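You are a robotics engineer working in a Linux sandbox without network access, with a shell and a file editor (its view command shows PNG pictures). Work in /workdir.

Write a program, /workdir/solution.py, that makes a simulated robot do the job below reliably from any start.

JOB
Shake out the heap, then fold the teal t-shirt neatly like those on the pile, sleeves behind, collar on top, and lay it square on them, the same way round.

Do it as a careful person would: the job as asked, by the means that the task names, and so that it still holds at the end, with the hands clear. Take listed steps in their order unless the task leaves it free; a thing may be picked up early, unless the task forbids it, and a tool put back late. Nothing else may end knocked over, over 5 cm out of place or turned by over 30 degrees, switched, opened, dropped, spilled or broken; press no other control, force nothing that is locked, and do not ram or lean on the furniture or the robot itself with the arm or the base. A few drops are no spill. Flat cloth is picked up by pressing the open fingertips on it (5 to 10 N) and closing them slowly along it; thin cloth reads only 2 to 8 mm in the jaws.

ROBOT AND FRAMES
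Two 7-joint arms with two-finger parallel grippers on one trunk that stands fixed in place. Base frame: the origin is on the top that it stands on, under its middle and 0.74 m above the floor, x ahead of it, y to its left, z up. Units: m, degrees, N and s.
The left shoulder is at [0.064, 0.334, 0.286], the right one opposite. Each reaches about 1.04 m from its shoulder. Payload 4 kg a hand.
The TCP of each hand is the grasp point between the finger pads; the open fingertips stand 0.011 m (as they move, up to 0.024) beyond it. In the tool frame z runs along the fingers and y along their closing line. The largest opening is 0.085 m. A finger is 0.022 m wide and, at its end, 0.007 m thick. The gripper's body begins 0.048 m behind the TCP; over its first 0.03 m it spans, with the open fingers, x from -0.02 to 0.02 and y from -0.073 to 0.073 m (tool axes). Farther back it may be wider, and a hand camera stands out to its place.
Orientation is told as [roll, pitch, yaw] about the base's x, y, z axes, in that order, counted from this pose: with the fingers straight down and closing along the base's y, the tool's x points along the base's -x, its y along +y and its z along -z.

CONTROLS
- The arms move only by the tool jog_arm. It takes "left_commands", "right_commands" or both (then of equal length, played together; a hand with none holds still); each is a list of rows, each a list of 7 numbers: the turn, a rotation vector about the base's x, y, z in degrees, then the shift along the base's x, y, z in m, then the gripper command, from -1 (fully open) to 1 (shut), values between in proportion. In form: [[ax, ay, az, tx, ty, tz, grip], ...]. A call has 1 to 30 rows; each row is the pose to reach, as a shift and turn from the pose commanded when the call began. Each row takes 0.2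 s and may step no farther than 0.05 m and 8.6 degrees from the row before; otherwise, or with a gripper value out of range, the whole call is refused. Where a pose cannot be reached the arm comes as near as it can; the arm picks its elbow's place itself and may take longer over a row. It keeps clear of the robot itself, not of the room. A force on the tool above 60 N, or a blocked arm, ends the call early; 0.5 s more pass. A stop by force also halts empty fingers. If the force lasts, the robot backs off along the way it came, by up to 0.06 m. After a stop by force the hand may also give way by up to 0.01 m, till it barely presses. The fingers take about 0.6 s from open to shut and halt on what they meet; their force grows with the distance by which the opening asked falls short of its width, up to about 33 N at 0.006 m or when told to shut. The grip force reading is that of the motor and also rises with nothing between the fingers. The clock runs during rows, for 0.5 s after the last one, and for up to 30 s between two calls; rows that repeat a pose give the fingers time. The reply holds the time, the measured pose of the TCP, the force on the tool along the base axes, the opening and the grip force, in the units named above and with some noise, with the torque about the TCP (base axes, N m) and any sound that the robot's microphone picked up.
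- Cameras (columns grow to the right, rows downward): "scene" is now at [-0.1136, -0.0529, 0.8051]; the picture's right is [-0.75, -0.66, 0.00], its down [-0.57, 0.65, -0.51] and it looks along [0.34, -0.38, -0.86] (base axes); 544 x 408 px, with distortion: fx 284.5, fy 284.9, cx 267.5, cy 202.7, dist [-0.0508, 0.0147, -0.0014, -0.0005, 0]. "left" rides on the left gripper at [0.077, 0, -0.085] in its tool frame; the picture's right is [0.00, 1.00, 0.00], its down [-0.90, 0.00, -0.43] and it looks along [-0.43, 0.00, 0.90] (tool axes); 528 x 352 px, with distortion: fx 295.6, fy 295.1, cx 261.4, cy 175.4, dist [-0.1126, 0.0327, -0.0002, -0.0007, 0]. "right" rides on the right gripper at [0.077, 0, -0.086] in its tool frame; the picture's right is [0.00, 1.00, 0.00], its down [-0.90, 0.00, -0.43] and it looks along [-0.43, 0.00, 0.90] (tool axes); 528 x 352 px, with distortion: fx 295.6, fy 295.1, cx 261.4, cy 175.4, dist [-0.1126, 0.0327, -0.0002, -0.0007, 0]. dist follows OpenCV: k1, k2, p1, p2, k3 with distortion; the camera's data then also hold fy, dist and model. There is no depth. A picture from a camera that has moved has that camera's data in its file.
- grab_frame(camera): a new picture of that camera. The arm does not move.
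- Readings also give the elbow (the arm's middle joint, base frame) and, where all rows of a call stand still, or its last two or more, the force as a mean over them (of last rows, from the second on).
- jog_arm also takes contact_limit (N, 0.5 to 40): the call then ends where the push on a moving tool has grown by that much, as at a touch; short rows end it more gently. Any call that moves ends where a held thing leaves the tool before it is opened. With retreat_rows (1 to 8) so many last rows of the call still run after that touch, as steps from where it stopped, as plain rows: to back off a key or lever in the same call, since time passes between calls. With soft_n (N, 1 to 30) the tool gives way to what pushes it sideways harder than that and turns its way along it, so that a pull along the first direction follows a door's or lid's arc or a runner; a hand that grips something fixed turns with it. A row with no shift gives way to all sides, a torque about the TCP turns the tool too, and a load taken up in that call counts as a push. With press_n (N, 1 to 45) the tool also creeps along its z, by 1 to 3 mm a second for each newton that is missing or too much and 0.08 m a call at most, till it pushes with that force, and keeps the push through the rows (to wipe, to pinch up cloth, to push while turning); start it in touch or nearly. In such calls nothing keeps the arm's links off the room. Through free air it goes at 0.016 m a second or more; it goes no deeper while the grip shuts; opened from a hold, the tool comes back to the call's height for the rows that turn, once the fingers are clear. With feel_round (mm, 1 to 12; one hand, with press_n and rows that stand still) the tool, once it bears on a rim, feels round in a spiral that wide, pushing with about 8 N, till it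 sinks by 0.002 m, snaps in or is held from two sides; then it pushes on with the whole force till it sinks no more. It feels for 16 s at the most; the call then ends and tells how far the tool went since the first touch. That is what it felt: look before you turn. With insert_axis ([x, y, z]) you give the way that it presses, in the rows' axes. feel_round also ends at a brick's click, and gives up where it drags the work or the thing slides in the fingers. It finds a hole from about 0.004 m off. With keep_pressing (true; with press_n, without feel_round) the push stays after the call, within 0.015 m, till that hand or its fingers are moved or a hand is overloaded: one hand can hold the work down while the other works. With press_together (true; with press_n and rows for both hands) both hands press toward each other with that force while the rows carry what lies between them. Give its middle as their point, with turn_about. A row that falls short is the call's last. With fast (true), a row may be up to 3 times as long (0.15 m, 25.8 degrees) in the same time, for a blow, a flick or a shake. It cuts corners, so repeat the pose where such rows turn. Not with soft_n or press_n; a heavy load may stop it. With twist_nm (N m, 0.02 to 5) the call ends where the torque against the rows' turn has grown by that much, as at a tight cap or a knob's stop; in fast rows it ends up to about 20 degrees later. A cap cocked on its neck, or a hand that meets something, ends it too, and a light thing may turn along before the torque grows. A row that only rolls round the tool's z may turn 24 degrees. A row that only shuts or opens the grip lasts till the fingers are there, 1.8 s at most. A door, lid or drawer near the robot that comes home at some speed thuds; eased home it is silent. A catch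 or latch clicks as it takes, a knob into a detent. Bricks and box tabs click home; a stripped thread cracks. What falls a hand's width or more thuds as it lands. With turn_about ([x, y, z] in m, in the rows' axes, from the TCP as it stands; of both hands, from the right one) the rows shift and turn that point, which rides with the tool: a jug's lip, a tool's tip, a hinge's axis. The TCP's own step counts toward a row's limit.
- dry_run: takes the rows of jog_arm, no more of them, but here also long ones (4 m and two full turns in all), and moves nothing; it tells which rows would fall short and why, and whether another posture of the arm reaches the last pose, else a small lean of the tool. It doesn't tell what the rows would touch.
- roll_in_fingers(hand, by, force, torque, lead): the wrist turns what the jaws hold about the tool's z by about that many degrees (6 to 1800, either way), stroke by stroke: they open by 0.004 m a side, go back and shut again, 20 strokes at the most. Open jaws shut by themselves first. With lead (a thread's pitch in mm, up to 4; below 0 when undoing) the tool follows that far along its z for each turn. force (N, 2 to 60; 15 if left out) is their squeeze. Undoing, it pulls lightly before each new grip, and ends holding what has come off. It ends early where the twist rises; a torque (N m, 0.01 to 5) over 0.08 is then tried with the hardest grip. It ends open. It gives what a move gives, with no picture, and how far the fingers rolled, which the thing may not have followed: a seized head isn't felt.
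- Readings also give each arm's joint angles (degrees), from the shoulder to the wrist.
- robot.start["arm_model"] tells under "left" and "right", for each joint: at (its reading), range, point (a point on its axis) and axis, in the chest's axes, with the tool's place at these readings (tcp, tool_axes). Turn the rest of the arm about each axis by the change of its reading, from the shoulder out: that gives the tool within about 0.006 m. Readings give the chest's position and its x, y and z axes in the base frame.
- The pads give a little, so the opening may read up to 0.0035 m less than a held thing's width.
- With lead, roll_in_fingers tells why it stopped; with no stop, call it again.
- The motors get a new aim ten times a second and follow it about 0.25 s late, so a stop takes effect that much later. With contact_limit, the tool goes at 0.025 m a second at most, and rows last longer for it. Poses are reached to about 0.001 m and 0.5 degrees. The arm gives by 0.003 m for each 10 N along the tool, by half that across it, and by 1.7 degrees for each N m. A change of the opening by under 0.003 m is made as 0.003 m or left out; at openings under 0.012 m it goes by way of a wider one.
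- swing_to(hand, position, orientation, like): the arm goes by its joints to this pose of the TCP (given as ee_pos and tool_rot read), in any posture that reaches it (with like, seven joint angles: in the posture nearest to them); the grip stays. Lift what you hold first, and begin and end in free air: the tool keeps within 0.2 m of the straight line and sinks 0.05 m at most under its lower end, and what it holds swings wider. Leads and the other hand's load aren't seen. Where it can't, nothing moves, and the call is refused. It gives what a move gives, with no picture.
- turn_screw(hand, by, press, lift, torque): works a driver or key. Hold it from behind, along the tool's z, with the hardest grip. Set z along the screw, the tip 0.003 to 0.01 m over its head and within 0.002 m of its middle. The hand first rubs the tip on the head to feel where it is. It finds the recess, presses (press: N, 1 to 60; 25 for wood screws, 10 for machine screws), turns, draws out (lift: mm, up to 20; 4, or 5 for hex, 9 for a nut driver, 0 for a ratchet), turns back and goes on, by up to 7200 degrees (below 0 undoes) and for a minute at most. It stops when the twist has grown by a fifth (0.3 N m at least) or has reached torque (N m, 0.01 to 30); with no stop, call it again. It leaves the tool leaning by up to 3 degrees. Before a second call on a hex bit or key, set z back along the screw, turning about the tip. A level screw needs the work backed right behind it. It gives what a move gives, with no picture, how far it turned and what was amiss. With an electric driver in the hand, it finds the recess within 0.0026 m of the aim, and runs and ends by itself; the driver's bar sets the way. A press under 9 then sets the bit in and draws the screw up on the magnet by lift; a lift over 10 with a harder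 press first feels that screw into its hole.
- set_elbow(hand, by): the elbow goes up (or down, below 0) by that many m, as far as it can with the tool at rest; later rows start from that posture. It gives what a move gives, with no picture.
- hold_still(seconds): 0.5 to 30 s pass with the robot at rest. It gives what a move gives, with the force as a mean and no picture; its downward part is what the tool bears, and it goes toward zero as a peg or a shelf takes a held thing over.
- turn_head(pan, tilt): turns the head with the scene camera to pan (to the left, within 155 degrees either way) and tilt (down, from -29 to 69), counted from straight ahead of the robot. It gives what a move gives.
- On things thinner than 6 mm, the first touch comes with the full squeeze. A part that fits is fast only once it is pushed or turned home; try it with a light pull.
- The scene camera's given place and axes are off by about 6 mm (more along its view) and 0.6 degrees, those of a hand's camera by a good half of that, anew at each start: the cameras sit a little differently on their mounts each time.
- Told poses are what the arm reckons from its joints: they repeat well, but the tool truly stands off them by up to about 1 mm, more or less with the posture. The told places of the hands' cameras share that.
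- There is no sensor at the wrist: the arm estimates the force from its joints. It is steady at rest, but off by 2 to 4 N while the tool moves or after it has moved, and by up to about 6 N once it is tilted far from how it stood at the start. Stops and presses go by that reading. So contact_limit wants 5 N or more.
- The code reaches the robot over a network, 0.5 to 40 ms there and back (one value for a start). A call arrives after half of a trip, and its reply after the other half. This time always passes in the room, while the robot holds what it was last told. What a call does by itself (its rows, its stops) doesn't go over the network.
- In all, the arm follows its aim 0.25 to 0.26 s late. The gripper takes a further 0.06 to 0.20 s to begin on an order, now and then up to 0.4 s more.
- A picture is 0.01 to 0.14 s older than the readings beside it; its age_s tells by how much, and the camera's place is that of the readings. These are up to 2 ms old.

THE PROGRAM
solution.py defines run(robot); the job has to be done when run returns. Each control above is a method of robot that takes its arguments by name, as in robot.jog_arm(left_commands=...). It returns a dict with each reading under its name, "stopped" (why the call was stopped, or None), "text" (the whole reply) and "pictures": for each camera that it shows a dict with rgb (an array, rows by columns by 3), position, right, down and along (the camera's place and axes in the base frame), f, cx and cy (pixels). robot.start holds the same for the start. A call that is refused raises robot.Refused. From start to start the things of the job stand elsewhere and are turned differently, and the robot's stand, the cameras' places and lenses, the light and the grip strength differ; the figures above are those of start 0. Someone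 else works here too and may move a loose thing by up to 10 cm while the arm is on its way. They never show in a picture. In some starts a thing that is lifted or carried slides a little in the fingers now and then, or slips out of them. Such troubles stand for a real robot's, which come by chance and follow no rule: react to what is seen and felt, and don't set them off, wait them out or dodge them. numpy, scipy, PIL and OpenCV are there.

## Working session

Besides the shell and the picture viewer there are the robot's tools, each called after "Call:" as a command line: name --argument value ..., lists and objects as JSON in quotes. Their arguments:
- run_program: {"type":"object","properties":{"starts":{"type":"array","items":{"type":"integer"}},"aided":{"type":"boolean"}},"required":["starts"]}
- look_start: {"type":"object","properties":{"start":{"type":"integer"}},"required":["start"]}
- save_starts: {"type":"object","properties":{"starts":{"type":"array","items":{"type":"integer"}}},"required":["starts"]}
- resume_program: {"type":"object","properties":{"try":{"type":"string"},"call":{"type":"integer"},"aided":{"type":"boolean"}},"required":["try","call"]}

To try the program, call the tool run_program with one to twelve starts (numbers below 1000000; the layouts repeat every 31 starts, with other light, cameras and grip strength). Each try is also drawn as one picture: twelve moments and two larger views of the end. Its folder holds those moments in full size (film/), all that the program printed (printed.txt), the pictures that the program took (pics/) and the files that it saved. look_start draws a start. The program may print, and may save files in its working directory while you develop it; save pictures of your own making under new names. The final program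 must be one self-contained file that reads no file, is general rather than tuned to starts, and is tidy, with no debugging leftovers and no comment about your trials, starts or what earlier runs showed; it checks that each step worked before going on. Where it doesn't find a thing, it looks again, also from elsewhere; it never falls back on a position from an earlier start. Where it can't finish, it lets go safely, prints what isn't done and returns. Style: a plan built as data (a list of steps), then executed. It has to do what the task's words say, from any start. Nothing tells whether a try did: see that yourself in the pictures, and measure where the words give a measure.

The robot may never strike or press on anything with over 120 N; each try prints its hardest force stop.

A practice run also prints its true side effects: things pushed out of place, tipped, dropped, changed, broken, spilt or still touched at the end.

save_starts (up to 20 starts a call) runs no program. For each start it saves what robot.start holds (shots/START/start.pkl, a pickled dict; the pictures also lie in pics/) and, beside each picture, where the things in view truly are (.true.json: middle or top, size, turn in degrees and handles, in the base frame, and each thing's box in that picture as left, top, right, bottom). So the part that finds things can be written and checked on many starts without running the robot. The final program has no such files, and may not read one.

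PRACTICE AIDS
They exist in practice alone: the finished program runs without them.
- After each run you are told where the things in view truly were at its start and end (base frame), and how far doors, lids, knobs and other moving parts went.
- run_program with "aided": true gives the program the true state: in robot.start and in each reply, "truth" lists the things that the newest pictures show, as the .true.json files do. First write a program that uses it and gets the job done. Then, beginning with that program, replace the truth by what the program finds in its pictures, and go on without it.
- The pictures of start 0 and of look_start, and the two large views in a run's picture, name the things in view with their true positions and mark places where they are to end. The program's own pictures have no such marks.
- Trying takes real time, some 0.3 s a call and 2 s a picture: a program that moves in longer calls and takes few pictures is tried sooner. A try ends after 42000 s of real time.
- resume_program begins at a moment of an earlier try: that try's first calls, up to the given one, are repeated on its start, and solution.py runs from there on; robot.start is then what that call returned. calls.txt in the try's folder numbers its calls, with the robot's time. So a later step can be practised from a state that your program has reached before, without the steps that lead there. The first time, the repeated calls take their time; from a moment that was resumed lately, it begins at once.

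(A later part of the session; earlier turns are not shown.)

View /workdir/pics/v.png

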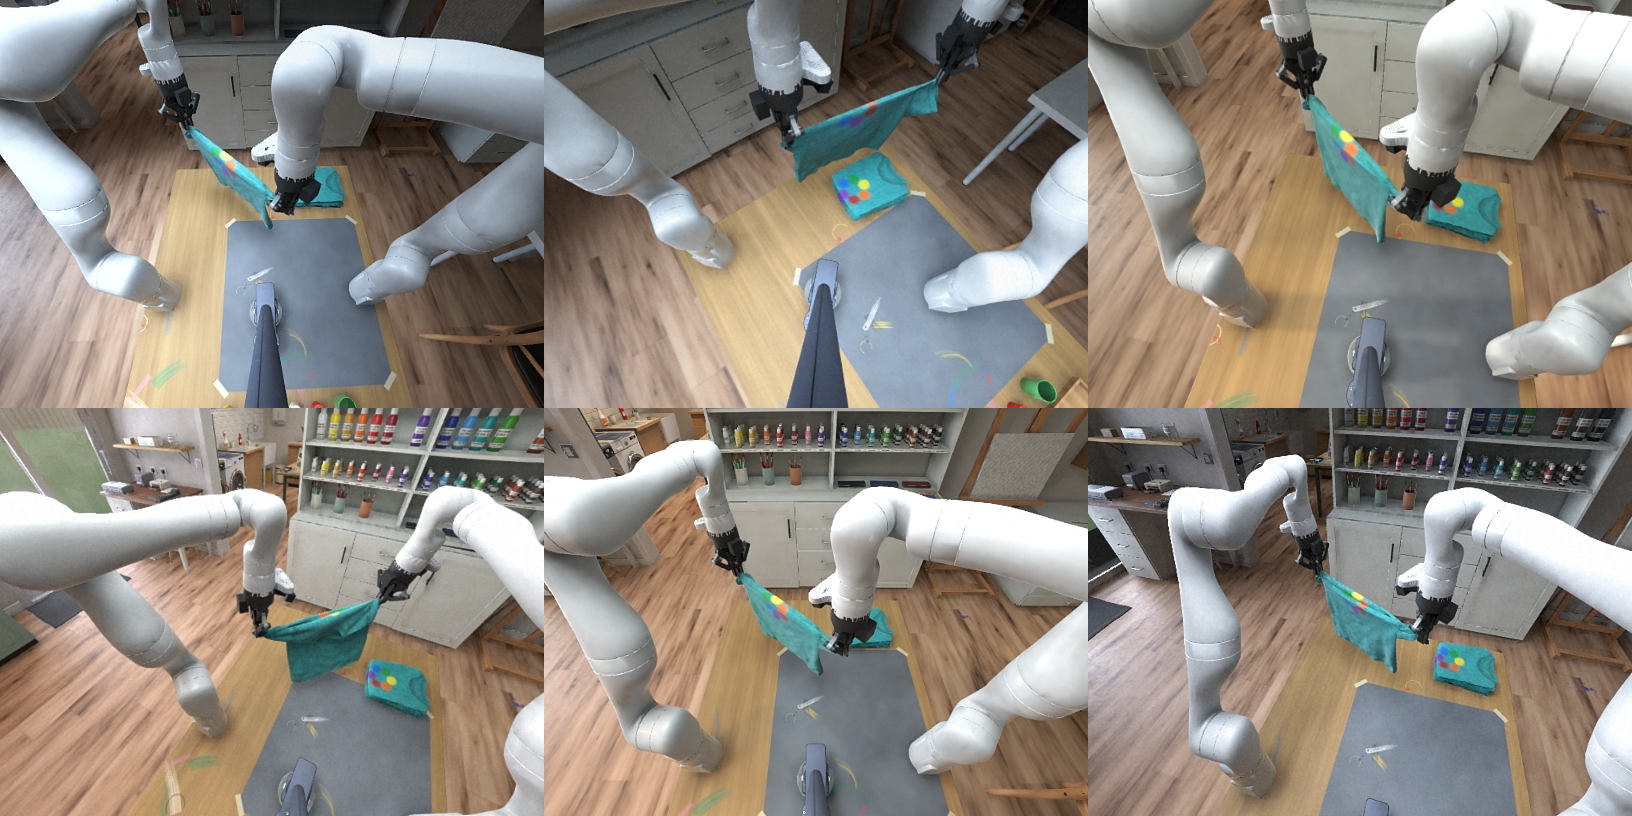

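```bash
cd /workdir; ls; cd src; ls; diff -rq . ../old/ctx21 | head; wc -l *.py; cat build.sh
```

```text
dev
old
pics
runs
shots
solution.py
src
start0
a_head.py
b_arm.py
build.sh
c_robot.py
d_vision.py
e_routes.py
f_steps.py
g_plan.py
t_lib.py
t_mock.py
t_plan.py
t_state.py
v0.py
v1.py
v10.py
v11.py
v12.py
v13.py
v14.py
v15.py
v16.py
v17.py
v18.py
v19.py
v2.py
v20.py
v21.py
v3.py
v4.py
v5.py
v6.py
v7.py
v8.py
v9.py
z_dev.py
    95 a_head.py
   225 b_arm.py
   282 c_robot.py
   271 d_vision.py
   409 e_routes.py
   556 f_steps.py
    79 g_plan.py
    14 t_lib.py
   129 t_mock.py
    15 t_plan.py
    21 t_state.py
     0 v0.py
    38 v1.py
     8 v10.py
    26 v11.py
     4 v12.py
     1 v13.py
     1 v14.py
     1 v15.py
     3 v16.py
     1 v17.py
     4 v18.py
    27 v19.py
     9 v2.py
    35 v20.py
     8 v21.py
    16 v3.py
     8 v4.py
    13 v5.py
    17 v6.py
    10 v7.py
    12 v8.py
    19 v9.py
   151 z_dev.py
  2508 total
#!/bin/bash
# build.sh            -> clean solution.py ; build.sh dev [variant.py] -> with logging
cd /workdir/src
cat a_head.py b_arm.py c_robot.py d_vision.py e_routes.py f_steps.py g_plan.py > /tmp/sol.py
if [ "$1" = dev ]; then
python3 - "$2" <<'P'
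import sys
ids=open('/workdir/dev/piles.py').read().split('\n')[0][4:]
open('/tmp/sol.py','a').write(open('z_dev.py').read().replace('@IDS@',ids)+(open(sys.argv[1]).read() if sys.argv[1] else ''))
P
fi
cp /tmp/sol.py ../solution.py; python3 -m py_compile ../solution.py && wc -l ../solution.py; rm -rf ../__pycache__
```

```bash
cd /workdir/src; cat f_steps.py
```

```text
# ---------------------------------------------------------------- the steps

STRETCH_FORCE = 5.0
SHAKE = [(0.1, -0.03), (-0.01, 0.005)] * 2 + [(0.0, 0.0)] * 3       # out and up, row by row
MOVED = 0.03
OPEN_AREA = 0.11            # a shirt that covers this much lies open enough to tell its ends
PRINT_AREA = 0.002          # of the print on a folded shirt, at the least
DOT_AREA = 0.0003           # this much of its lower dots shows that the front is up
PRINT_REACH = 0.24          # from the hem to just beyond the lowest dot
BODY = np.arange(0.23, 0.39, 0.02)          # s between the sleeves and the hem
WIDER = 0.014               # the most that the folded shirt may be, before it is lifted, than the pile
DRIFT = 0.005               # a shirt that is carried round comes down so far to the right


def bounds(points, margin):
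    """Points round a cloud of points, a margin out from it."""
    ways = heading(np.arange(0, 360, 15))
    return points[(points @ ways.T).argmax(0)] + margin * ways


def collar_points(frame, s):
    """Where to take a shirt by its collar, which lies at s and points along the frame."""
    return [Corner(frame.at(s, side * COLLAR_HOLD / 2), -heading(frame.angle)) for side in (1, -1)]


def centred(box, outline, print_frame, widest):
    """A folded shirt's box, set midway between its sides at the fold and drawn partway to its print."""
    s, t = box.of(outline)
    left, right = (np.percentile(side * t[s < -box.length / 4], 92) for side in (1, -1))
    box = replace(box, origin=box.at(0.0, (left - right) / 2), width=left + right)
    spare = max(widest - box.width, 0) / 2
    aside = np.clip(0.7 * box.of(print_frame.at(-box.length / 4))[1], -spare, spare)
    turn = np.clip(wrap(print_frame.angle - box.angle) / 2, -6, 6)
    return replace(box, origin=box.at(0.0, aside), angle=box.angle + turn)


class Job:
    """What is known of the scene, and the steps that the plan is made of."""

    def __init__(self, robot):
        self.rig = Rig(robot)
        self.table = self.pile = self.pile_view = None
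        self.home = None            # where the pile stood before it was drawn nearer
        self.place = None           # where it has to stand for both hands to reach it
        self.around = None          # points round the shirt, as last seen or laid
        self.front_near = True      # whether its front faces the robot when it hangs by its sleeves
        self.shaken_lays = {}       # where to lay it once it is shaken out, if it does so or not
        self.flat_lays = {}         # where to lay it for folding, going forward or not
        self.view = None            # the newest view from above
        self.laid = None            # the frame along which it was last laid, from the hem
        self.flat = None            # the shirt's own frame, once it lies flat
        self.outline = None         # its edge, but for what the pile confuses
        self.folded = None          # its box, once it is folded
        self.taut = None            # how much of a hem's width it was last held by
        self.collar = None          # two points to take it by, should it have to be unfolded
        self.stackings = 0          # how often it was laid on the pile since it was folded
        self.on_pile = False        # whether its hem half lies on the pile
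        self.deeper = 0.0           # how much farther in to pinch, after a miss

    # ---- looking

    def look(self, points, angle=0.0, height=CLOTH_HEIGHT, shun=None):
        hand = self.rig.stand_over(points, shun)
        middle = (points.min(0) + points.max(0)) / 2
        self.view = TopView(self.rig.picture(hand), Frame(middle, angle), height)
        return self.view, hand

    def survey(self):
        """Find the table and all teal cloth with the head's camera; gives points round the cloth."""
        rig = self.rig
        pan, tilt = rig.state['head pan, tilt']
        for turn in (None, 0, 50, -50, 100, -100):
            if turn is not None:
                rig.travel({hand: rig.rests(hand)[-1] for hand in HANDS})
                rig.call('turn_head', pan=float(np.clip(pan + turn, -150, 150)), tilt=tilt)
            picture = rig.picture('scene')
            view = TopView(picture, Frame(np.zeros(2), 0.0), 0.02, half=1.0, cell=0.005)
            cloth = np.any([np.zeros_like(view.clear)] + view.pieces(view.teal), 0)
            if view.area(cloth) > 0.025 and norm(np.ptp(view.xy[cloth], axis=0)) > 0.3:
                self.table = self.table or find_table(picture)
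                return bounds(view.xy[cloth], 0.04)
        raise Trouble("I can't see the heap and the pile")

    def folded_in(self, view, near, least_print=DOT_AREA):
        """The cells of the folded, printed shirt that lies nearest to a place."""
        found = [whole for whole in view.garments()
                 if view.area(whole & view.printed) > least_print and view.area(whole) < 0.075]
        if not found:
            raise Trouble("I can't make out a folded shirt")
        return min(found, key=lambda whole: norm(view.xy[whole].mean(0) - near))

    def look_for_folded(self, points, near, angle=0.0, height=0.03, least_print=DOT_AREA):
        """A view of a folded shirt and its cells; if one hand doesn't make it out, the other looks."""
        view, hand = self.look(points, angle, height)
        with suppress(Trouble):
            return view, self.folded_in(view, near, least_print)
        view, _ = self.look(bounds(points, 0.06), angle, height, shun=hand)
        return view, self.folded_in(view, near, least_print)

    def pile_stands(self, view):
        """Whether there is still cloth all over the pile's place."""
        return view.area(view.covered_by(self.pile, -0.02) & view.clear & ~view.cloth) < 0.0045

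    def measure_pile(self, near):
        """Find the pile's edges from above and, the first time, its height by touch."""
        view, whole = self.look_for_folded(ring(near, 0.19), near, least_print=PRINT_AREA)
        near = view.xy[whole].mean(0)
        top = self.pile.top if self.pile else self.rig.feel_height(near)
        if top < 0.01:
            raise Trouble("the pile isn't where I saw it", 'find')
        view = TopView(view.picture, view.frame, 0.7 * top)
        whole = self.folded_in(view, near)
        to_collar = view.xy[whole].mean(0) - view.xy[whole & view.printed].mean(0)
        self.pile = replace(fit_box(view.outline(whole), bearing(to_collar), 20), top=top)
        self.pile_view = TopView(view.picture, self.pile, top, half=0.13)

    def loose_in(self, view):
        """The pieces of cloth that lie off the pile, with the pile's cells if they touch that."""
        pile = view.covered_by(self.pile, 0.012)
        return [part for part in view.pieces(view.cloth) if view.area(part & ~pile) > 0.004]

    def shirt_in(self, view):
        parts = self.loose_in(view)
        if not parts:
            raise Trouble("I can't see the shirt", 'find')
        return parts[0]

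    def look_at_shirt(self, angle=0.0, height=CLOTH_HEIGHT):
        """A view of the whole shirt, taken anew from elsewhere if some of its edge is hidden."""
        shun, looks = None, []
        for allowed in (0.04, 0.08, 1):
            view, hand = self.look(self.around, angle, height, shun)
            shirt = self.shirt_in(view)
            loose = shirt & ~view.covered_by(self.pile, 0.012)
            self.around = bounds(view.xy[shirt if self.on_pile else loose], 0.03)
            rim = view.morph(loose, cv2.MORPH_DILATE, 0.006) & ~view.morph(shirt, cv2.MORPH_DILATE, 0.002)
            looks.append(((~view.clear[rim]).mean(), view, shirt))
            if looks[-1][0] < allowed:
                break
            shun = hand if shun is None else None
        _, view, shirt = min(looks, key=lambda look: look[0])
        outline = view.outline(shirt)
        self.view, self.outline = view, outline[~view.sample(view.covered_by(self.pile, 0.01), outline)]
        return view, shirt

    def front_is_up(self, view, shirt, hem):
        """Whether the print's lower dots show well inside the shirt and aren't the pile's; s runs from the hem."""
        s, t = hem.of(view.xy)
        own = ~view.covered_by(self.pile, 0.03) | (s < PRINT_REACH) & (np.abs(t) < 0.1)
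        return view.area(view.lower_print & own & view.morph(shirt, cv2.MORPH_ERODE, 0.026)) > DOT_AREA

    def front_is_near(self, hold):
        """Whether the shirt that hangs by its sleeves shows its print's green dot with the yellow one to the right."""
        ridge = Box(hold[:2], hold[3], 0.08, 0.24)
        view = TopView(self.rig.picture('scene'), ridge, hold[2] - 0.035, half=0.15)
        yellowish = (view.green_over_blue > 0.25) & (ridge.outside(view.xy) < 0)
        green = view.morph(yellowish & (view.green_over_red > 0.35), cv2.MORPH_OPEN, 0.002)
        to_the_right = view.xy[green] + 0.025 * heading(ridge.angle - 90)
        return view.area(view.sample(yellowish & (view.green_over_red < 0.2), to_the_right)) > DOT_AREA / 4

    def out(self, side, station):
        """How far the flat shirt's edge lies from its axis."""
        s, t = self.flat.of(self.outline)
        return farthest(side * t, s, station)

    def middles(self, stations):
        """Points midway between the shirt's sides."""
        t = np.array([(self.out(1, s) - self.out(-1, s)) / 2 for s in stations])
        if np.isfinite(t).sum() < 2:
            raise Trouble("I can't make out the shirt's sides", 'unfold')
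        return self.flat.at(stations, t)[np.isfinite(t)]

    def align(self, points):
        """Run the shirt's axis through some points, and start it at the collar."""
        s, t = self.flat.of(points)
        slope = np.mean((s - s.mean()) * t) / (s.var() + 0.0005)
        axis = Frame(self.flat.at(s.mean(), t.mean()), self.flat.angle + np.degrees(np.arctan(slope)))
        self.flat = Frame(axis.at(axis.of(self.outline)[0].min()), axis.angle)

    def align_strip(self):
        if self.on_pile:
            self.align(np.vstack([self.middles(np.arange(0.04, 0.11, 0.015))] + [self.laid.origin] * 2))
        else:
            self.align(self.middles(np.arange(0.05, 0.39, 0.02)))

    def sleeve_tips(self):
        """The outermost points near the collar of the shirt as it was laid."""
        s, t = self.laid.of(self.outline)
        return [Corner(self.outline[np.argmax(side * t + 0.35 * s - (s < s.max() - 0.2))],
                       heading(self.laid.angle - 110 * side)) for side in (1, -1)]

    def hem_corners(self):
        """The left and the right corner of the hem, as seen from outside the shirt."""
        s, t = self.laid.of(self.outline)
        for weight in (1.3, 0.6, 0.2):      # of being low against being far out
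            hem = np.array([self.outline[np.argmax(side * t - weight * s - (s > s.min() + 0.12))]
                            for side in (1, -1)])
            if 0.17 < norm(hem[0] - hem[1]) < 0.5:
                return hem
        raise Trouble("the hem doesn't lie out straight", 'shake')

    def hem_at(self, side, least):
        """How far along the shirt one of its hem's corners lies."""
        s, t = self.flat.of(self.outline)
        return s[np.argmax(np.where(side * t > least, s + side * t, -1))]

    def shift_under(self, hand, xy):
        """By about how much the cloth round a point lies otherwise than in the last view."""
        then = self.view
        now = TopView(self.rig.picture(hand), Frame(xy, 0.0), then.height, half=0.1)
        seen = now.clear & then.sample(then.clear & ~then.covered_by(self.pile, 0.02), now.xy)
        differ = (now.teal != then.sample(then.teal, now.xy)) & seen & ~now.covered_by(self.pile, 0.02)
        return 2 * now.cell * ndimage.distance_transform_edt(differ)[norm(now.xy - xy) < 0.04].max()

    def off_edge(self, xy):
        """A pinch, moved over the cloth if its fingers would straddle the pile's edge."""
        view = self.view
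        free = (view.morph(view.cloth, cv2.MORPH_ERODE, 0.01) & (self.pile.outside(view.xy) > 0.045)
                & (norm(view.xy - xy) < 0.06))
        if -0.01 < self.pile.outside(xy) < 0.045 and free.any():
            return min(view.xy[free], key=lambda spot: norm(spot - xy))
        return xy

    def farthest_corners(self, view, shirt):
        """The two corners of a heap that lie farthest apart."""
        off_pile = ~view.covered_by(self.pile, 0.02)
        free = [corner for corner in corners(view.outline(shirt)) if view.sample(off_pile, corner.point)]
        if len(free) < 2:
            free = corners(view.outline(shirt & off_pile))
        if len(free) < 2:
            raise Trouble("I can't see two corners to take the shirt by", 'find')
        return max(itertools.combinations(free, 2), key=lambda pair: norm(pair[0].point - pair[1].point))

    # ---- handling

    def hold(self):
        """The middle between the hands, the way that they face and their distance."""
        left, right = (self.rig.pose(hand)[:3] for hand in HANDS)
        return np.array([*(left + right) / 2, bearing(left - right) - 90, norm(left - right)])

    def route_on(self, keys):
        """A route that goes on from where the hands are, with the cameras on the same sides."""
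        for hand, track in keys.items():
            pose = self.rig.pose(hand)
            turn = 180 * round((pose[3] - track[0].yaw) / 180)
            here = Key(pose[:3], pose[3], lean=pose[4:], freedom='fixed')
            keys[hand] = [here] + [replace(key, yaw=key.yaw + turn) for key in track]
        return solve(keys, self.pile, turns=(0,))

    def stretch(self, lay):
        """Draw the hands apart till the cloth is taut; gives the hold."""
        for attempt in range(4):
            hold = self.hold()
            wider = hold_keys([[*hold[:4], lay.width + 0.1]])
            self.rig.play(self.rig.rows(self.route_on(wider), 1), contact_limit=STRETCH_FORCE)
            self.check_hold(HANDS, 'drawn taut')
            if self.hold()[4] > 0.93 * lay.width or attempt and self.hold()[4] < hold[4] + 0.012:
                break
        return self.hold()

    def check_hold(self, hands, when):
        if not all(self.rig.holds(hand) for hand in hands):
            raise Trouble(f'the shirt slipped out as it was {when}', 'shake')

    def shake(self, hold, slack):
        rows, frame = {}, Frame(np.zeros(2), hold[3])
        way = np.sign(frame.of(EASIEST - hold[:2])[0]) or 1.0
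        for hand, inward in zip(HANDS, (-slack / 2, slack / 2)):
            moves = [lifted(frame.at(way * out, inward), up) for out, up in SHAKE]
            rows[hand] = np.r_[self.rig.pose(hand), 0] + np.pad(moves, ((0, 0), (0, 4)))
        self.rig.arrive(rows, fast=True)
        self.check_hold(HANDS, 'shaken')

    def grasp(self, route, firm=True):
        """Go over a route's pinches, see that the cloth is still there and take it."""
        self.rig.approach(route)
        for hand, keys in route.keys.items():
            if self.shift_under(hand, keys[1].point[:2]) > MOVED:
                raise Trouble('the shirt has been moved', 'find')
        self.rig.pinch(route, firm)

    def lift_and_shake(self, lay, route, lift_count):
        """Pick the shirt up by two points, draw it taut and shake it; gives the hold."""
        self.grasp(route)
        self.laid, self.collar, self.on_pile, self.around = None, None, False, bounds(lay.edge(), 0.04)
        self.rig.follow(route, 2, lift_count)
        self.rig.raise_elbows()
        hold = self.stretch(lay) if lay.width > COLLAR_HOLD else self.hold()
        for _ in range(1 if hold[4] > 0.25 else 2):
            self.shake(hold, 0.012)
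        return hold

    def shake_by(self, corners, *lays):
        """Shake the shirt by two corners, on the way to the easiest of some lays; gives the hold and that lay."""
        grips = np.array([self.off_edge(corner.point + (0.022 + self.deeper) * corner.inward) for corner in corners])
        options = [(lay, *lay.route(order, self.pile, 60)) for lay in lays for order in (grips, grips[::-1])]
        lay, route, count = min(options, key=lambda option: option[0].cost + option[1].cost)
        return self.lift_and_shake(lay, route, count), lay

    def lay_down(self, hold, *lays):
        """Lay the hanging shirt down by the first of some lays that the arms can manage."""
        for lay in lays:
            route = self.route_on(lay.held_at(hold[4] - 0.008).lay_keys(self.pile, hold))
            if route.cost < 1.5 * TOO_HARD:
                break
        self.around = bounds(lay.edge(), 0.04)
        self.rig.follow(route, 1)
        self.laid = lay.frame

    def run_tracks(self, tracks, firm=True):
        route = solve_either(tracks, self.pile)
        self.grasp(route, firm)
        self.rig.follow(route, 2)

    def push_pile(self, goal):
        route = solve_either([push_track(self.pile, goal)])
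        self.rig.approach(route)
        self.rig.follow(route, 1)
        self.pile = replace(self.pile, origin=self.pile.at(self.pile.of(goal.origin)[0]))

    def let_go(self):
        """Put down what the hands hold, open them and raise them clear of the cloth."""
        rig = self.rig
        holding = [hand for hand in HANDS if rig.holds(hand)]
        keys = {}
        for hand in HANDS:
            pose = rig.pose(hand)
            here = Key(pose[:3], pose[3], rig.state[hand + '_width'] + 0.03 * (rig.gap[hand] == 0), pose[4:])
            keys[hand] = [here] * 3 + [replace(here, point=lifted(pose[:2], max(pose[2], HOVER)))]
            if hand in holding:
                low = replace(here, point=lifted(pose[:2], min(pose[2], 0.1)), gap=0.0)
                keys[hand] = [low] + release_keys(low, 0.035)
        rig.play(rig.rows(self.route_on(keys), 1))
        if holding:
            self.around = ring(np.mean([rig.pose(hand)[:2] for hand in holding], 0), 0.3)

    # ---- steps

    def rest(self):
        if not self.rig.travel({hand: self.rig.rests(hand)[2] for hand in HANDS}):
            raise Trouble("the arms don't get to their rests")

    def calibrate(self):
        points = self.survey()
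        for hand in HANDS:
            home = SHOULDER[hand][:2]
            out = points[np.argmin(np.abs(norm(points - home) - 0.4) + 0.5 * norm(points - points.mean(0)))] - home
            self.rig.calibrate(hand, home + np.clip(norm(out), 0.36, 0.44) * unit(out))

    def find(self):
        points = self.survey()
        view, _ = self.look(points, height=0.03)
        if not (self.pile and self.pile_stands(view)):
            near = (self.pile or view.frame).origin
            view, whole = self.look_for_folded(points, near, least_print=PRINT_AREA)
            self.measure_pile(view.xy[whole].mean(0))
        if self.folded and not self.loose_in(view):
            self.on_pile = True
            raise Trouble('the shirt has come down on the pile', 'top')
        if self.collar:
            self.laid, self.collar, self.on_pile = None, None, False
        self.around = bounds(view.xy[self.shirt_in(view) & ~view.covered_by(self.pile, 0.025)], 0.04)
        self.place = plan_pile_place(self.pile)
        self.flat_lays = plan_flat_lays(self.table, self.pile, self.place)
        self.shaken_lays = {near: self.flat_lays and plan_shaken_lay(self.table, self.pile, self.flat_lays, near)
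                            for near in (True, False)}
        if not all(self.shaken_lays.values()):
            raise Trouble('there is no room to spread the shirt')

    def unstack(self):
        place = folded_place(self.pile, self.flat)
        self.run_tracks(carry_tracks(like(self.pile, self.pile), place, self.pile, self.deeper), firm=False)
        self.around, self.on_pile = ring(place.origin, 0.18), False
        self.look_at_shirt(place.angle)
        self.collar = collar_points(place, place.of(self.outline)[0].max() - 0.008)

    def unfold(self):
        """Lift the shirt by its collar and lay it out at full length."""
        lays = [lay.from_collar(shift) for lay in self.flat_lays.values() for shift in (0, 0.06, 0.12)]
        self.lay_down(*self.shake_by(self.collar, *lays))

    def shake_out(self):
        view, shirt = self.look_at_shirt()
        loose = shirt & ~view.covered_by(self.pile, 0.012)
        if not self.laid and view.area(loose) > OPEN_AREA:
            self.laid = Frame(view.frame.origin, hem_way(view, loose) + 180)
        lay = self.shaken_lays[self.front_near]
        if self.laid:
            hold, _ = self.shake_by(self.sleeve_tips(), replace(lay, drop=SHAKEN_DROP[0]))
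        else:
            hold, _ = self.shake_by(self.farthest_corners(view, shirt), lay)
            self.front_near = self.front_is_near(hold)
        self.lay_down(hold, self.shaken_lays[self.front_near], lay)

    def spread(self):
        view, shirt = self.look_at_shirt(self.laid.angle)
        if not self.pile_stands(view):
            raise Trouble('the pile has been moved', 'find')
        hem = self.hem_corners()
        face_up = self.front_is_up(view, shirt, Frame(hem.mean(0), bearing(hem[0] - hem[1]) - 90))
        _, lay, route, count = spreads(hem, face_up, self.flat_lays, self.pile, self.deeper)
        if not lay or route.cost > 3 * TOO_HARD:
            raise Trouble('the hem lies where the hands cannot get at it', 'shake')
        hold = self.lift_and_shake(lay, route, count)
        self.lay_down(hold, lay)
        self.taut = hold[4] / lay.width
        self.flat, self.laid = lay.frame, Frame(lay.frame.at(lay.run), lay.frame.angle + 180)
        self.on_pile = bool(raised_by(self.pile, lay.frame))

    def measure_flat(self):
        view, shirt = self.look_at_shirt(self.flat.angle)
        way = hem_way(view, shirt & (self.on_pile | ~view.covered_by(self.pile, 0.012)), self.flat.angle, 0.04)
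        if abs(way - self.flat.angle) > 20:
            self.laid = Frame(self.laid.origin, way + 180)
            raise Trouble("it wasn't held by its hem", 'shake')
        self.align(self.flat.at(BODY))
        for _ in range(2):
            lower = [self.laid.origin] * 3 if self.on_pile else self.middles(BODY)
            self.align(np.vstack([[find_neck(self.outline, self.flat)] * 3, lower]))
        outs = np.array([[self.out(side, s) for s in (0.06, 0.12, 0.18, 0.25, 0.3, 0.36)] for side in (1, -1)])
        least = np.array([0.11, 0.155, 0.135, 0.135, 0.135, 0.13]) - raised_by(self.pile, self.flat) / 2
        narrow = (outs.mean(0) < least).any() or (outs[:, 1:3] < [0.14, 0.115]).any()
        length = np.mean([self.hem_at(side, 0.1) for side in (1, -1)]) + raised_by(self.pile, self.flat)
        if length < 0.38 or narrow or abs(self.taut - 1) > 0.11:
            raise Trouble("the shirt doesn't lie flat", 'shake')
        s, t = self.flat.of(view.xy)
        if view.area(view.printed & shirt & (s < 0.22) & (np.abs(t) < 0.1)) > PRINT_AREA / 2:
            raise Trouble('the shirt lies face up', 'shake' if self.on_pile else 'spread')

    def edge(self, side, station, crease):
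        """Where a side's edge can be pinched on the table, and the crease to fold it about."""
        out = np.nan_to_num(self.out(side, station), nan=0.13)
        s, t = self.flat.of(self.table.within(self.flat.at(station, side * out), 0.006))
        return s, side * t - self.deeper, crease

    def insets(self, side):
        """How far inside the pile's edge to crease at the sleeve and at the hem.

        The creases open again as the folded shirt hangs, the more so the longer the sleeve lies.
        """
        if self.on_pile:
            return 0.021 if side > 0 else 0.028, 0.018
        more = np.interp(np.nan_to_num(self.out(side, SLEEVE_AT)), (0.19, 0.225), (0, 0.005))
        return 0.015 + more, 0.005 + more

    def fold_side(self, side):
        hem, edges = self.hem_at(side, 0.1), []
        for s, seen_at, inset in zip((SLEEVE_AT, hem - 0.018), (0.18, hem - 0.038), self.insets(side)):
            crease = self.pile.width / 2 - inset
            wide = self.out(-side, seen_at) - crease            # the other side, if it is folded
            if abs(wide) < 0.035 and not self.on_pile:
                crease -= 0.7 * wide
            edges.append(self.edge(side, s, crease))
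        self.run_tracks(side_tracks(self.flat, side, edges, self.pile), firm=False)
        self.collar = collar_points(Frame(self.flat.origin, self.flat.angle + 180), 0.0)
        self.look_at_shirt(self.flat.angle)

    def trim(self):
        """Tuck in what still sticks out beyond the strip's sides."""
        def excess(side, s):
            return np.nan_to_num(self.out(side, s)) - half - ground(self.pile, self.flat.at(s)) / 2

        half = self.pile.width / 2
        for _ in range(2):
            if not self.on_pile:
                self.align(self.middles(BODY))
            most, side, station = max((excess(side, s), side, s)
                                      for side in (1, -1) for s in np.arange(0.04, 0.42, 0.01))
            if most < 0.01:
                return
            edge = self.edge(side, station, half - 0.015)
            self.run_tracks(side_tracks(self.flat, side, [edge], self.pile), firm=False)
            self.look_at_shirt(self.flat.angle)

    def fold_half(self):
        self.align_strip()
        s, t = self.flat.of(self.outline)
        shoulders = []
        for side in (1, -1):
            edge = np.nan_to_num(self.out(side, 0.05), nan=1)
            out = min(np.clip(edge - 0.014, *SHOULDERS_OUT), edge - 0.004)
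            shoulders.append((s[np.abs(t - side * out) < 0.003].min(), side * out))
        self.run_tracks(half_tracks(self.flat, shoulders, self.pile, self.deeper))
        middle = self.pile if self.on_pile else Frame(self.flat.at(FOLDED_AT), self.flat.angle)
        self.around, self.stackings = ring(middle.origin, 0.18), 0
        self.collar = collar_points(middle, self.pile.length / 2)

    def fetch_pile(self):
        """See where the pile stands now, and draw it nearer if one hand can't reach it there."""
        before = self.pile
        self.measure_pile(before.origin)
        if norm(self.pile.origin - before.origin) > MOVED:
            self.place = plan_pile_place(self.pile)
        if abs(self.pile.of(self.place.origin)[0]) > 0.04:
            self.home = self.home or self.pile
            self.push_pile(self.place)
            self.measure_pile(self.pile.origin)

    def measure_folded(self):
        view, _ = self.look_at_shirt(self.flat.angle, 0.018)
        outline = view.outline(self.folded_in(view, self.flat.at(FOLDED_AT)))
        box = fit_box(outline, self.flat.angle)
        self.collar = collar_points(box, box.length / 2)
        longer, wider = box.length - self.pile.length - LONGER, box.width - self.pile.width
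        if not (-0.021 < longer < 0.027 and -0.05 < wider < WIDER):
            raise Trouble("it hasn't come out the size of those on the pile", 'unfold')
        self.folded = centred(box, outline, view.locate(self.pile_view, box)[0], self.pile.width + WIDER)

    def look_at_stack(self):
        """The frame of the shirt on the pile, how unlike the pile's print it is, and the edge round both."""
        pile = self.pile
        self.around, self.on_pile = ring(pile.origin, 0.19), True
        self.collar = collar_points(pile, pile.length / 2)
        view, whole = self.look_for_folded(self.around, pile.origin, pile.angle, pile.top + 0.018)
        return *view.locate(self.pile_view, pile), view.outline(whole)

    def measure_stacked(self):
        pile, (top, _, outline) = self.pile, self.look_at_stack()
        if pile.outside(outline).max() > 0.06:
            raise Trouble('it hangs over the pile', 'find')
        s, end = pile.of(outline)[0], pile.length / 2
        fold, collar = np.clip(s.min(), -end - 0.008, -end), max(s.max() - 0.01, end + LONGER)
        box = Box(pile.at((fold + collar) / 2), pile.angle, collar - fold, pile.width)
        self.folded = centred(box, outline, top, pile.width + WIDER)

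    def stack(self):
        goal = self.pile if self.on_pile else replace(self.pile, origin=self.pile.at(0.0, DRIFT))
        self.run_tracks(carry_tracks(self.folded, goal, self.pile, self.deeper), firm=False)
        self.stackings += 1

    def check_stack(self):
        """A shirt that is off its place is laid down once more; one that is out of shape is folded anew."""
        top, misfit, outline = self.look_at_stack()
        along, aside = self.pile.of(top.at(np.array([0.0, self.pile.length / 2])))
        placing = {"it lies off the pile's edges": abs(aside[0]) / 0.028,
                   "its collar isn't in the middle": abs(aside[1]) / 0.034,
                   'it lies askew': abs(wrap(top.angle - self.pile.angle)) / 10}
        faults = {**placing, "it isn't smooth": misfit / 0.33,
                  'something sticks out': self.pile.outside(outline).max() / 0.027,
                  'it is too wide': (np.ptp(self.pile.of(outline)[1]) - self.pile.width) / 0.034,
                  'its fold is in the wrong place': abs(along[0] - 0.012) / 0.038}
        worst = max(faults, key=faults.get)
        if max(placing.values()) > 0.85 and self.stackings < 2:
            raise Trouble(worst, 'top')
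        if faults[worst] > 1:
            raise Trouble(worst)

    def return_pile(self):
        for _ in range(2):
            if self.home is None or abs(self.pile.of(self.home.origin)[0]) < 0.04:
                return
            self.push_pile(self.home)
            pile = self.pile
            view, whole = self.look_for_folded(ring(pile.origin, 0.19), pile.origin, pile.angle, pile.top)
            self.pile = replace(pile, origin=view.xy[whole].mean(0))
```

```bash
cd /workdir/src; cat g_plan.py; cat ../dev/fn.py; ls ../runs/03[789]_*/ | head -40; ls ../runs/03[78]_*/h*.pkl | wc -l
```

```text
# ---------------------------------------------------------------- the plan

@dataclass
class Step:
    name: str
    aim: str
    action: object
    fallback: str               # the step to go back to, unless the trouble names another
    arguments: tuple = ()
    needed: object = bool       # whether the job, as it stands, calls for the step


def beside_pile(job):
    """Where there is no room beside it, the shirt is folded on the pile itself."""
    return not job.on_pile


def carried_there(job):
    return job.collar and job.on_pile and not raised_by(job.pile, job.flat)


PLAN = [
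    Step('ready', 'bring the arms into their working posture', Job.rest, 'cameras'),
    Step('cameras', "find how the hands' cameras sit", Job.calibrate, 'find'),
    Step('find', 'find the heap and the pile', Job.find, 'find'),
    Step('unstack', 'take a badly folded shirt off the pile', Job.unstack, 'find', needed=carried_there),
    Step('unfold', 'undo a fold that went wrong', Job.unfold, 'shake', needed=lambda job: job.collar),
    Step('shake', 'shake out the heap', Job.shake_out, 'shake'),
    Step('room', 'have the pile where it stood', Job.return_pile, 'spread', needed=lambda job: job.home),
    Step('spread', 'lay the shirt out face down', Job.spread, 'shake'),
    Step('measure', 'see that it lies flat', Job.measure_flat, 'shake'),
    Step('left side', 'fold one side and its sleeve onto the back', Job.fold_side, 'measure', (1,)),
    Step('right side', 'fold the other side onto the back', Job.fold_side, 'unfold', (-1,)),
    Step('trim', 'tuck in what sticks out', Job.trim, 'half'),
    Step('half', 'fold it in half, collar on top', Job.fold_half, 'unfold'),
    Step('fetch', 'have the pile within reach of both hands', Job.fetch_pile, 'fetch', needed=beside_pile),
    Step('size', "see that it has the pile's size", Job.measure_folded, 'unfold', needed=beside_pile),
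    Step('top', 'see how it lies on the pile', Job.measure_stacked, 'unfold', needed=lambda job: job.on_pile),
    Step('stack', 'lift it by its fold and lay it square on the pile', Job.stack, 'size'),
    Step('check', 'see that it lies square on the pile', Job.check_stack, 'unstack'),
    Step('return', 'leave the pile where it stood', Job.return_pile, 'return', needed=lambda job: job.home),
    Step('clear', 'take the hands away', Job.rest, 'clear'),
]
MOST_SETBACKS = 15
PATIENCE = 1800             # seconds, after which a setback ends the work


def attempt(job, step):
    try:
        if step.needed(job):
            step.action(job, *step.arguments)
    except (ValueError, IndexError) as error:       # an edge was measured where none is to be seen
        raise Trouble("I can't make sense of what I see", 'find') from error


def run(robot):
    job, names = Job(robot), [step.name for step in PLAN]
    index = setbacks = 0
    while index < len(PLAN):
        step = PLAN[index]
        try:
            attempt(job, step)
            index, job.deeper = index + 1, 0.0
        except Trouble as trouble:
            setbacks += 1
            with suppress(Trouble):
                job.let_go()
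            if setbacks > MOST_SETBACKS or job.rig.state['time_s'] > PATIENCE:
                with suppress(Trouble):
                    job.return_pile()
                left = [later.aim for later in PLAN[index:] if later.needed(job)]
                print(f'Giving up, as {trouble}. Not done:', '; '.join(left))
                return
            if isinstance(trouble, Missed) and job.deeper < 0.03:
                job.deeper += 0.012
            else:
                index, job.deeper = names.index(trouble.then or step.fallback), 0.0
from t_lib import *
class R: pass
for f in sorted(glob.glob('../runs/%s/h*.pkl'%sys.argv[1])):
    d,hold,poses=pickle.load(open(f,'rb'))
    j=R(); j.rig=R(); j.rig.picture=lambda c:Picture(d,BODY_BALLS[:,:3],BODY_BALLS[:,3],False)
    print(f[17:24],Job.front_is_near(j,hold))
../runs/037_start651/:
calls.txt
close14.png
film
film.png
h05.pkl
log.txt
pics
printed.txt
solution.py
state_000.pkl
state_002.pkl
state_017.pkl
state_032.pkl
state_049.pkl
state_066.pkl
state_074.pkl
state_088.pkl
state_102.pkl
state_112.pkl
state_120.pkl
state_123.pkl
state_134.pkl
state_143.pkl
state_148.pkl
v01_find.png
v02_find.png
v03_find.png
v04_shake.png
v06_spread.png
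v07_measure.png
v08_measure.png
v09_leftside.png
v10_rightside.png
v11_fetch.png
v12_fetch.png
v13_size.png
v14_check.png
v15_return.png

27
```

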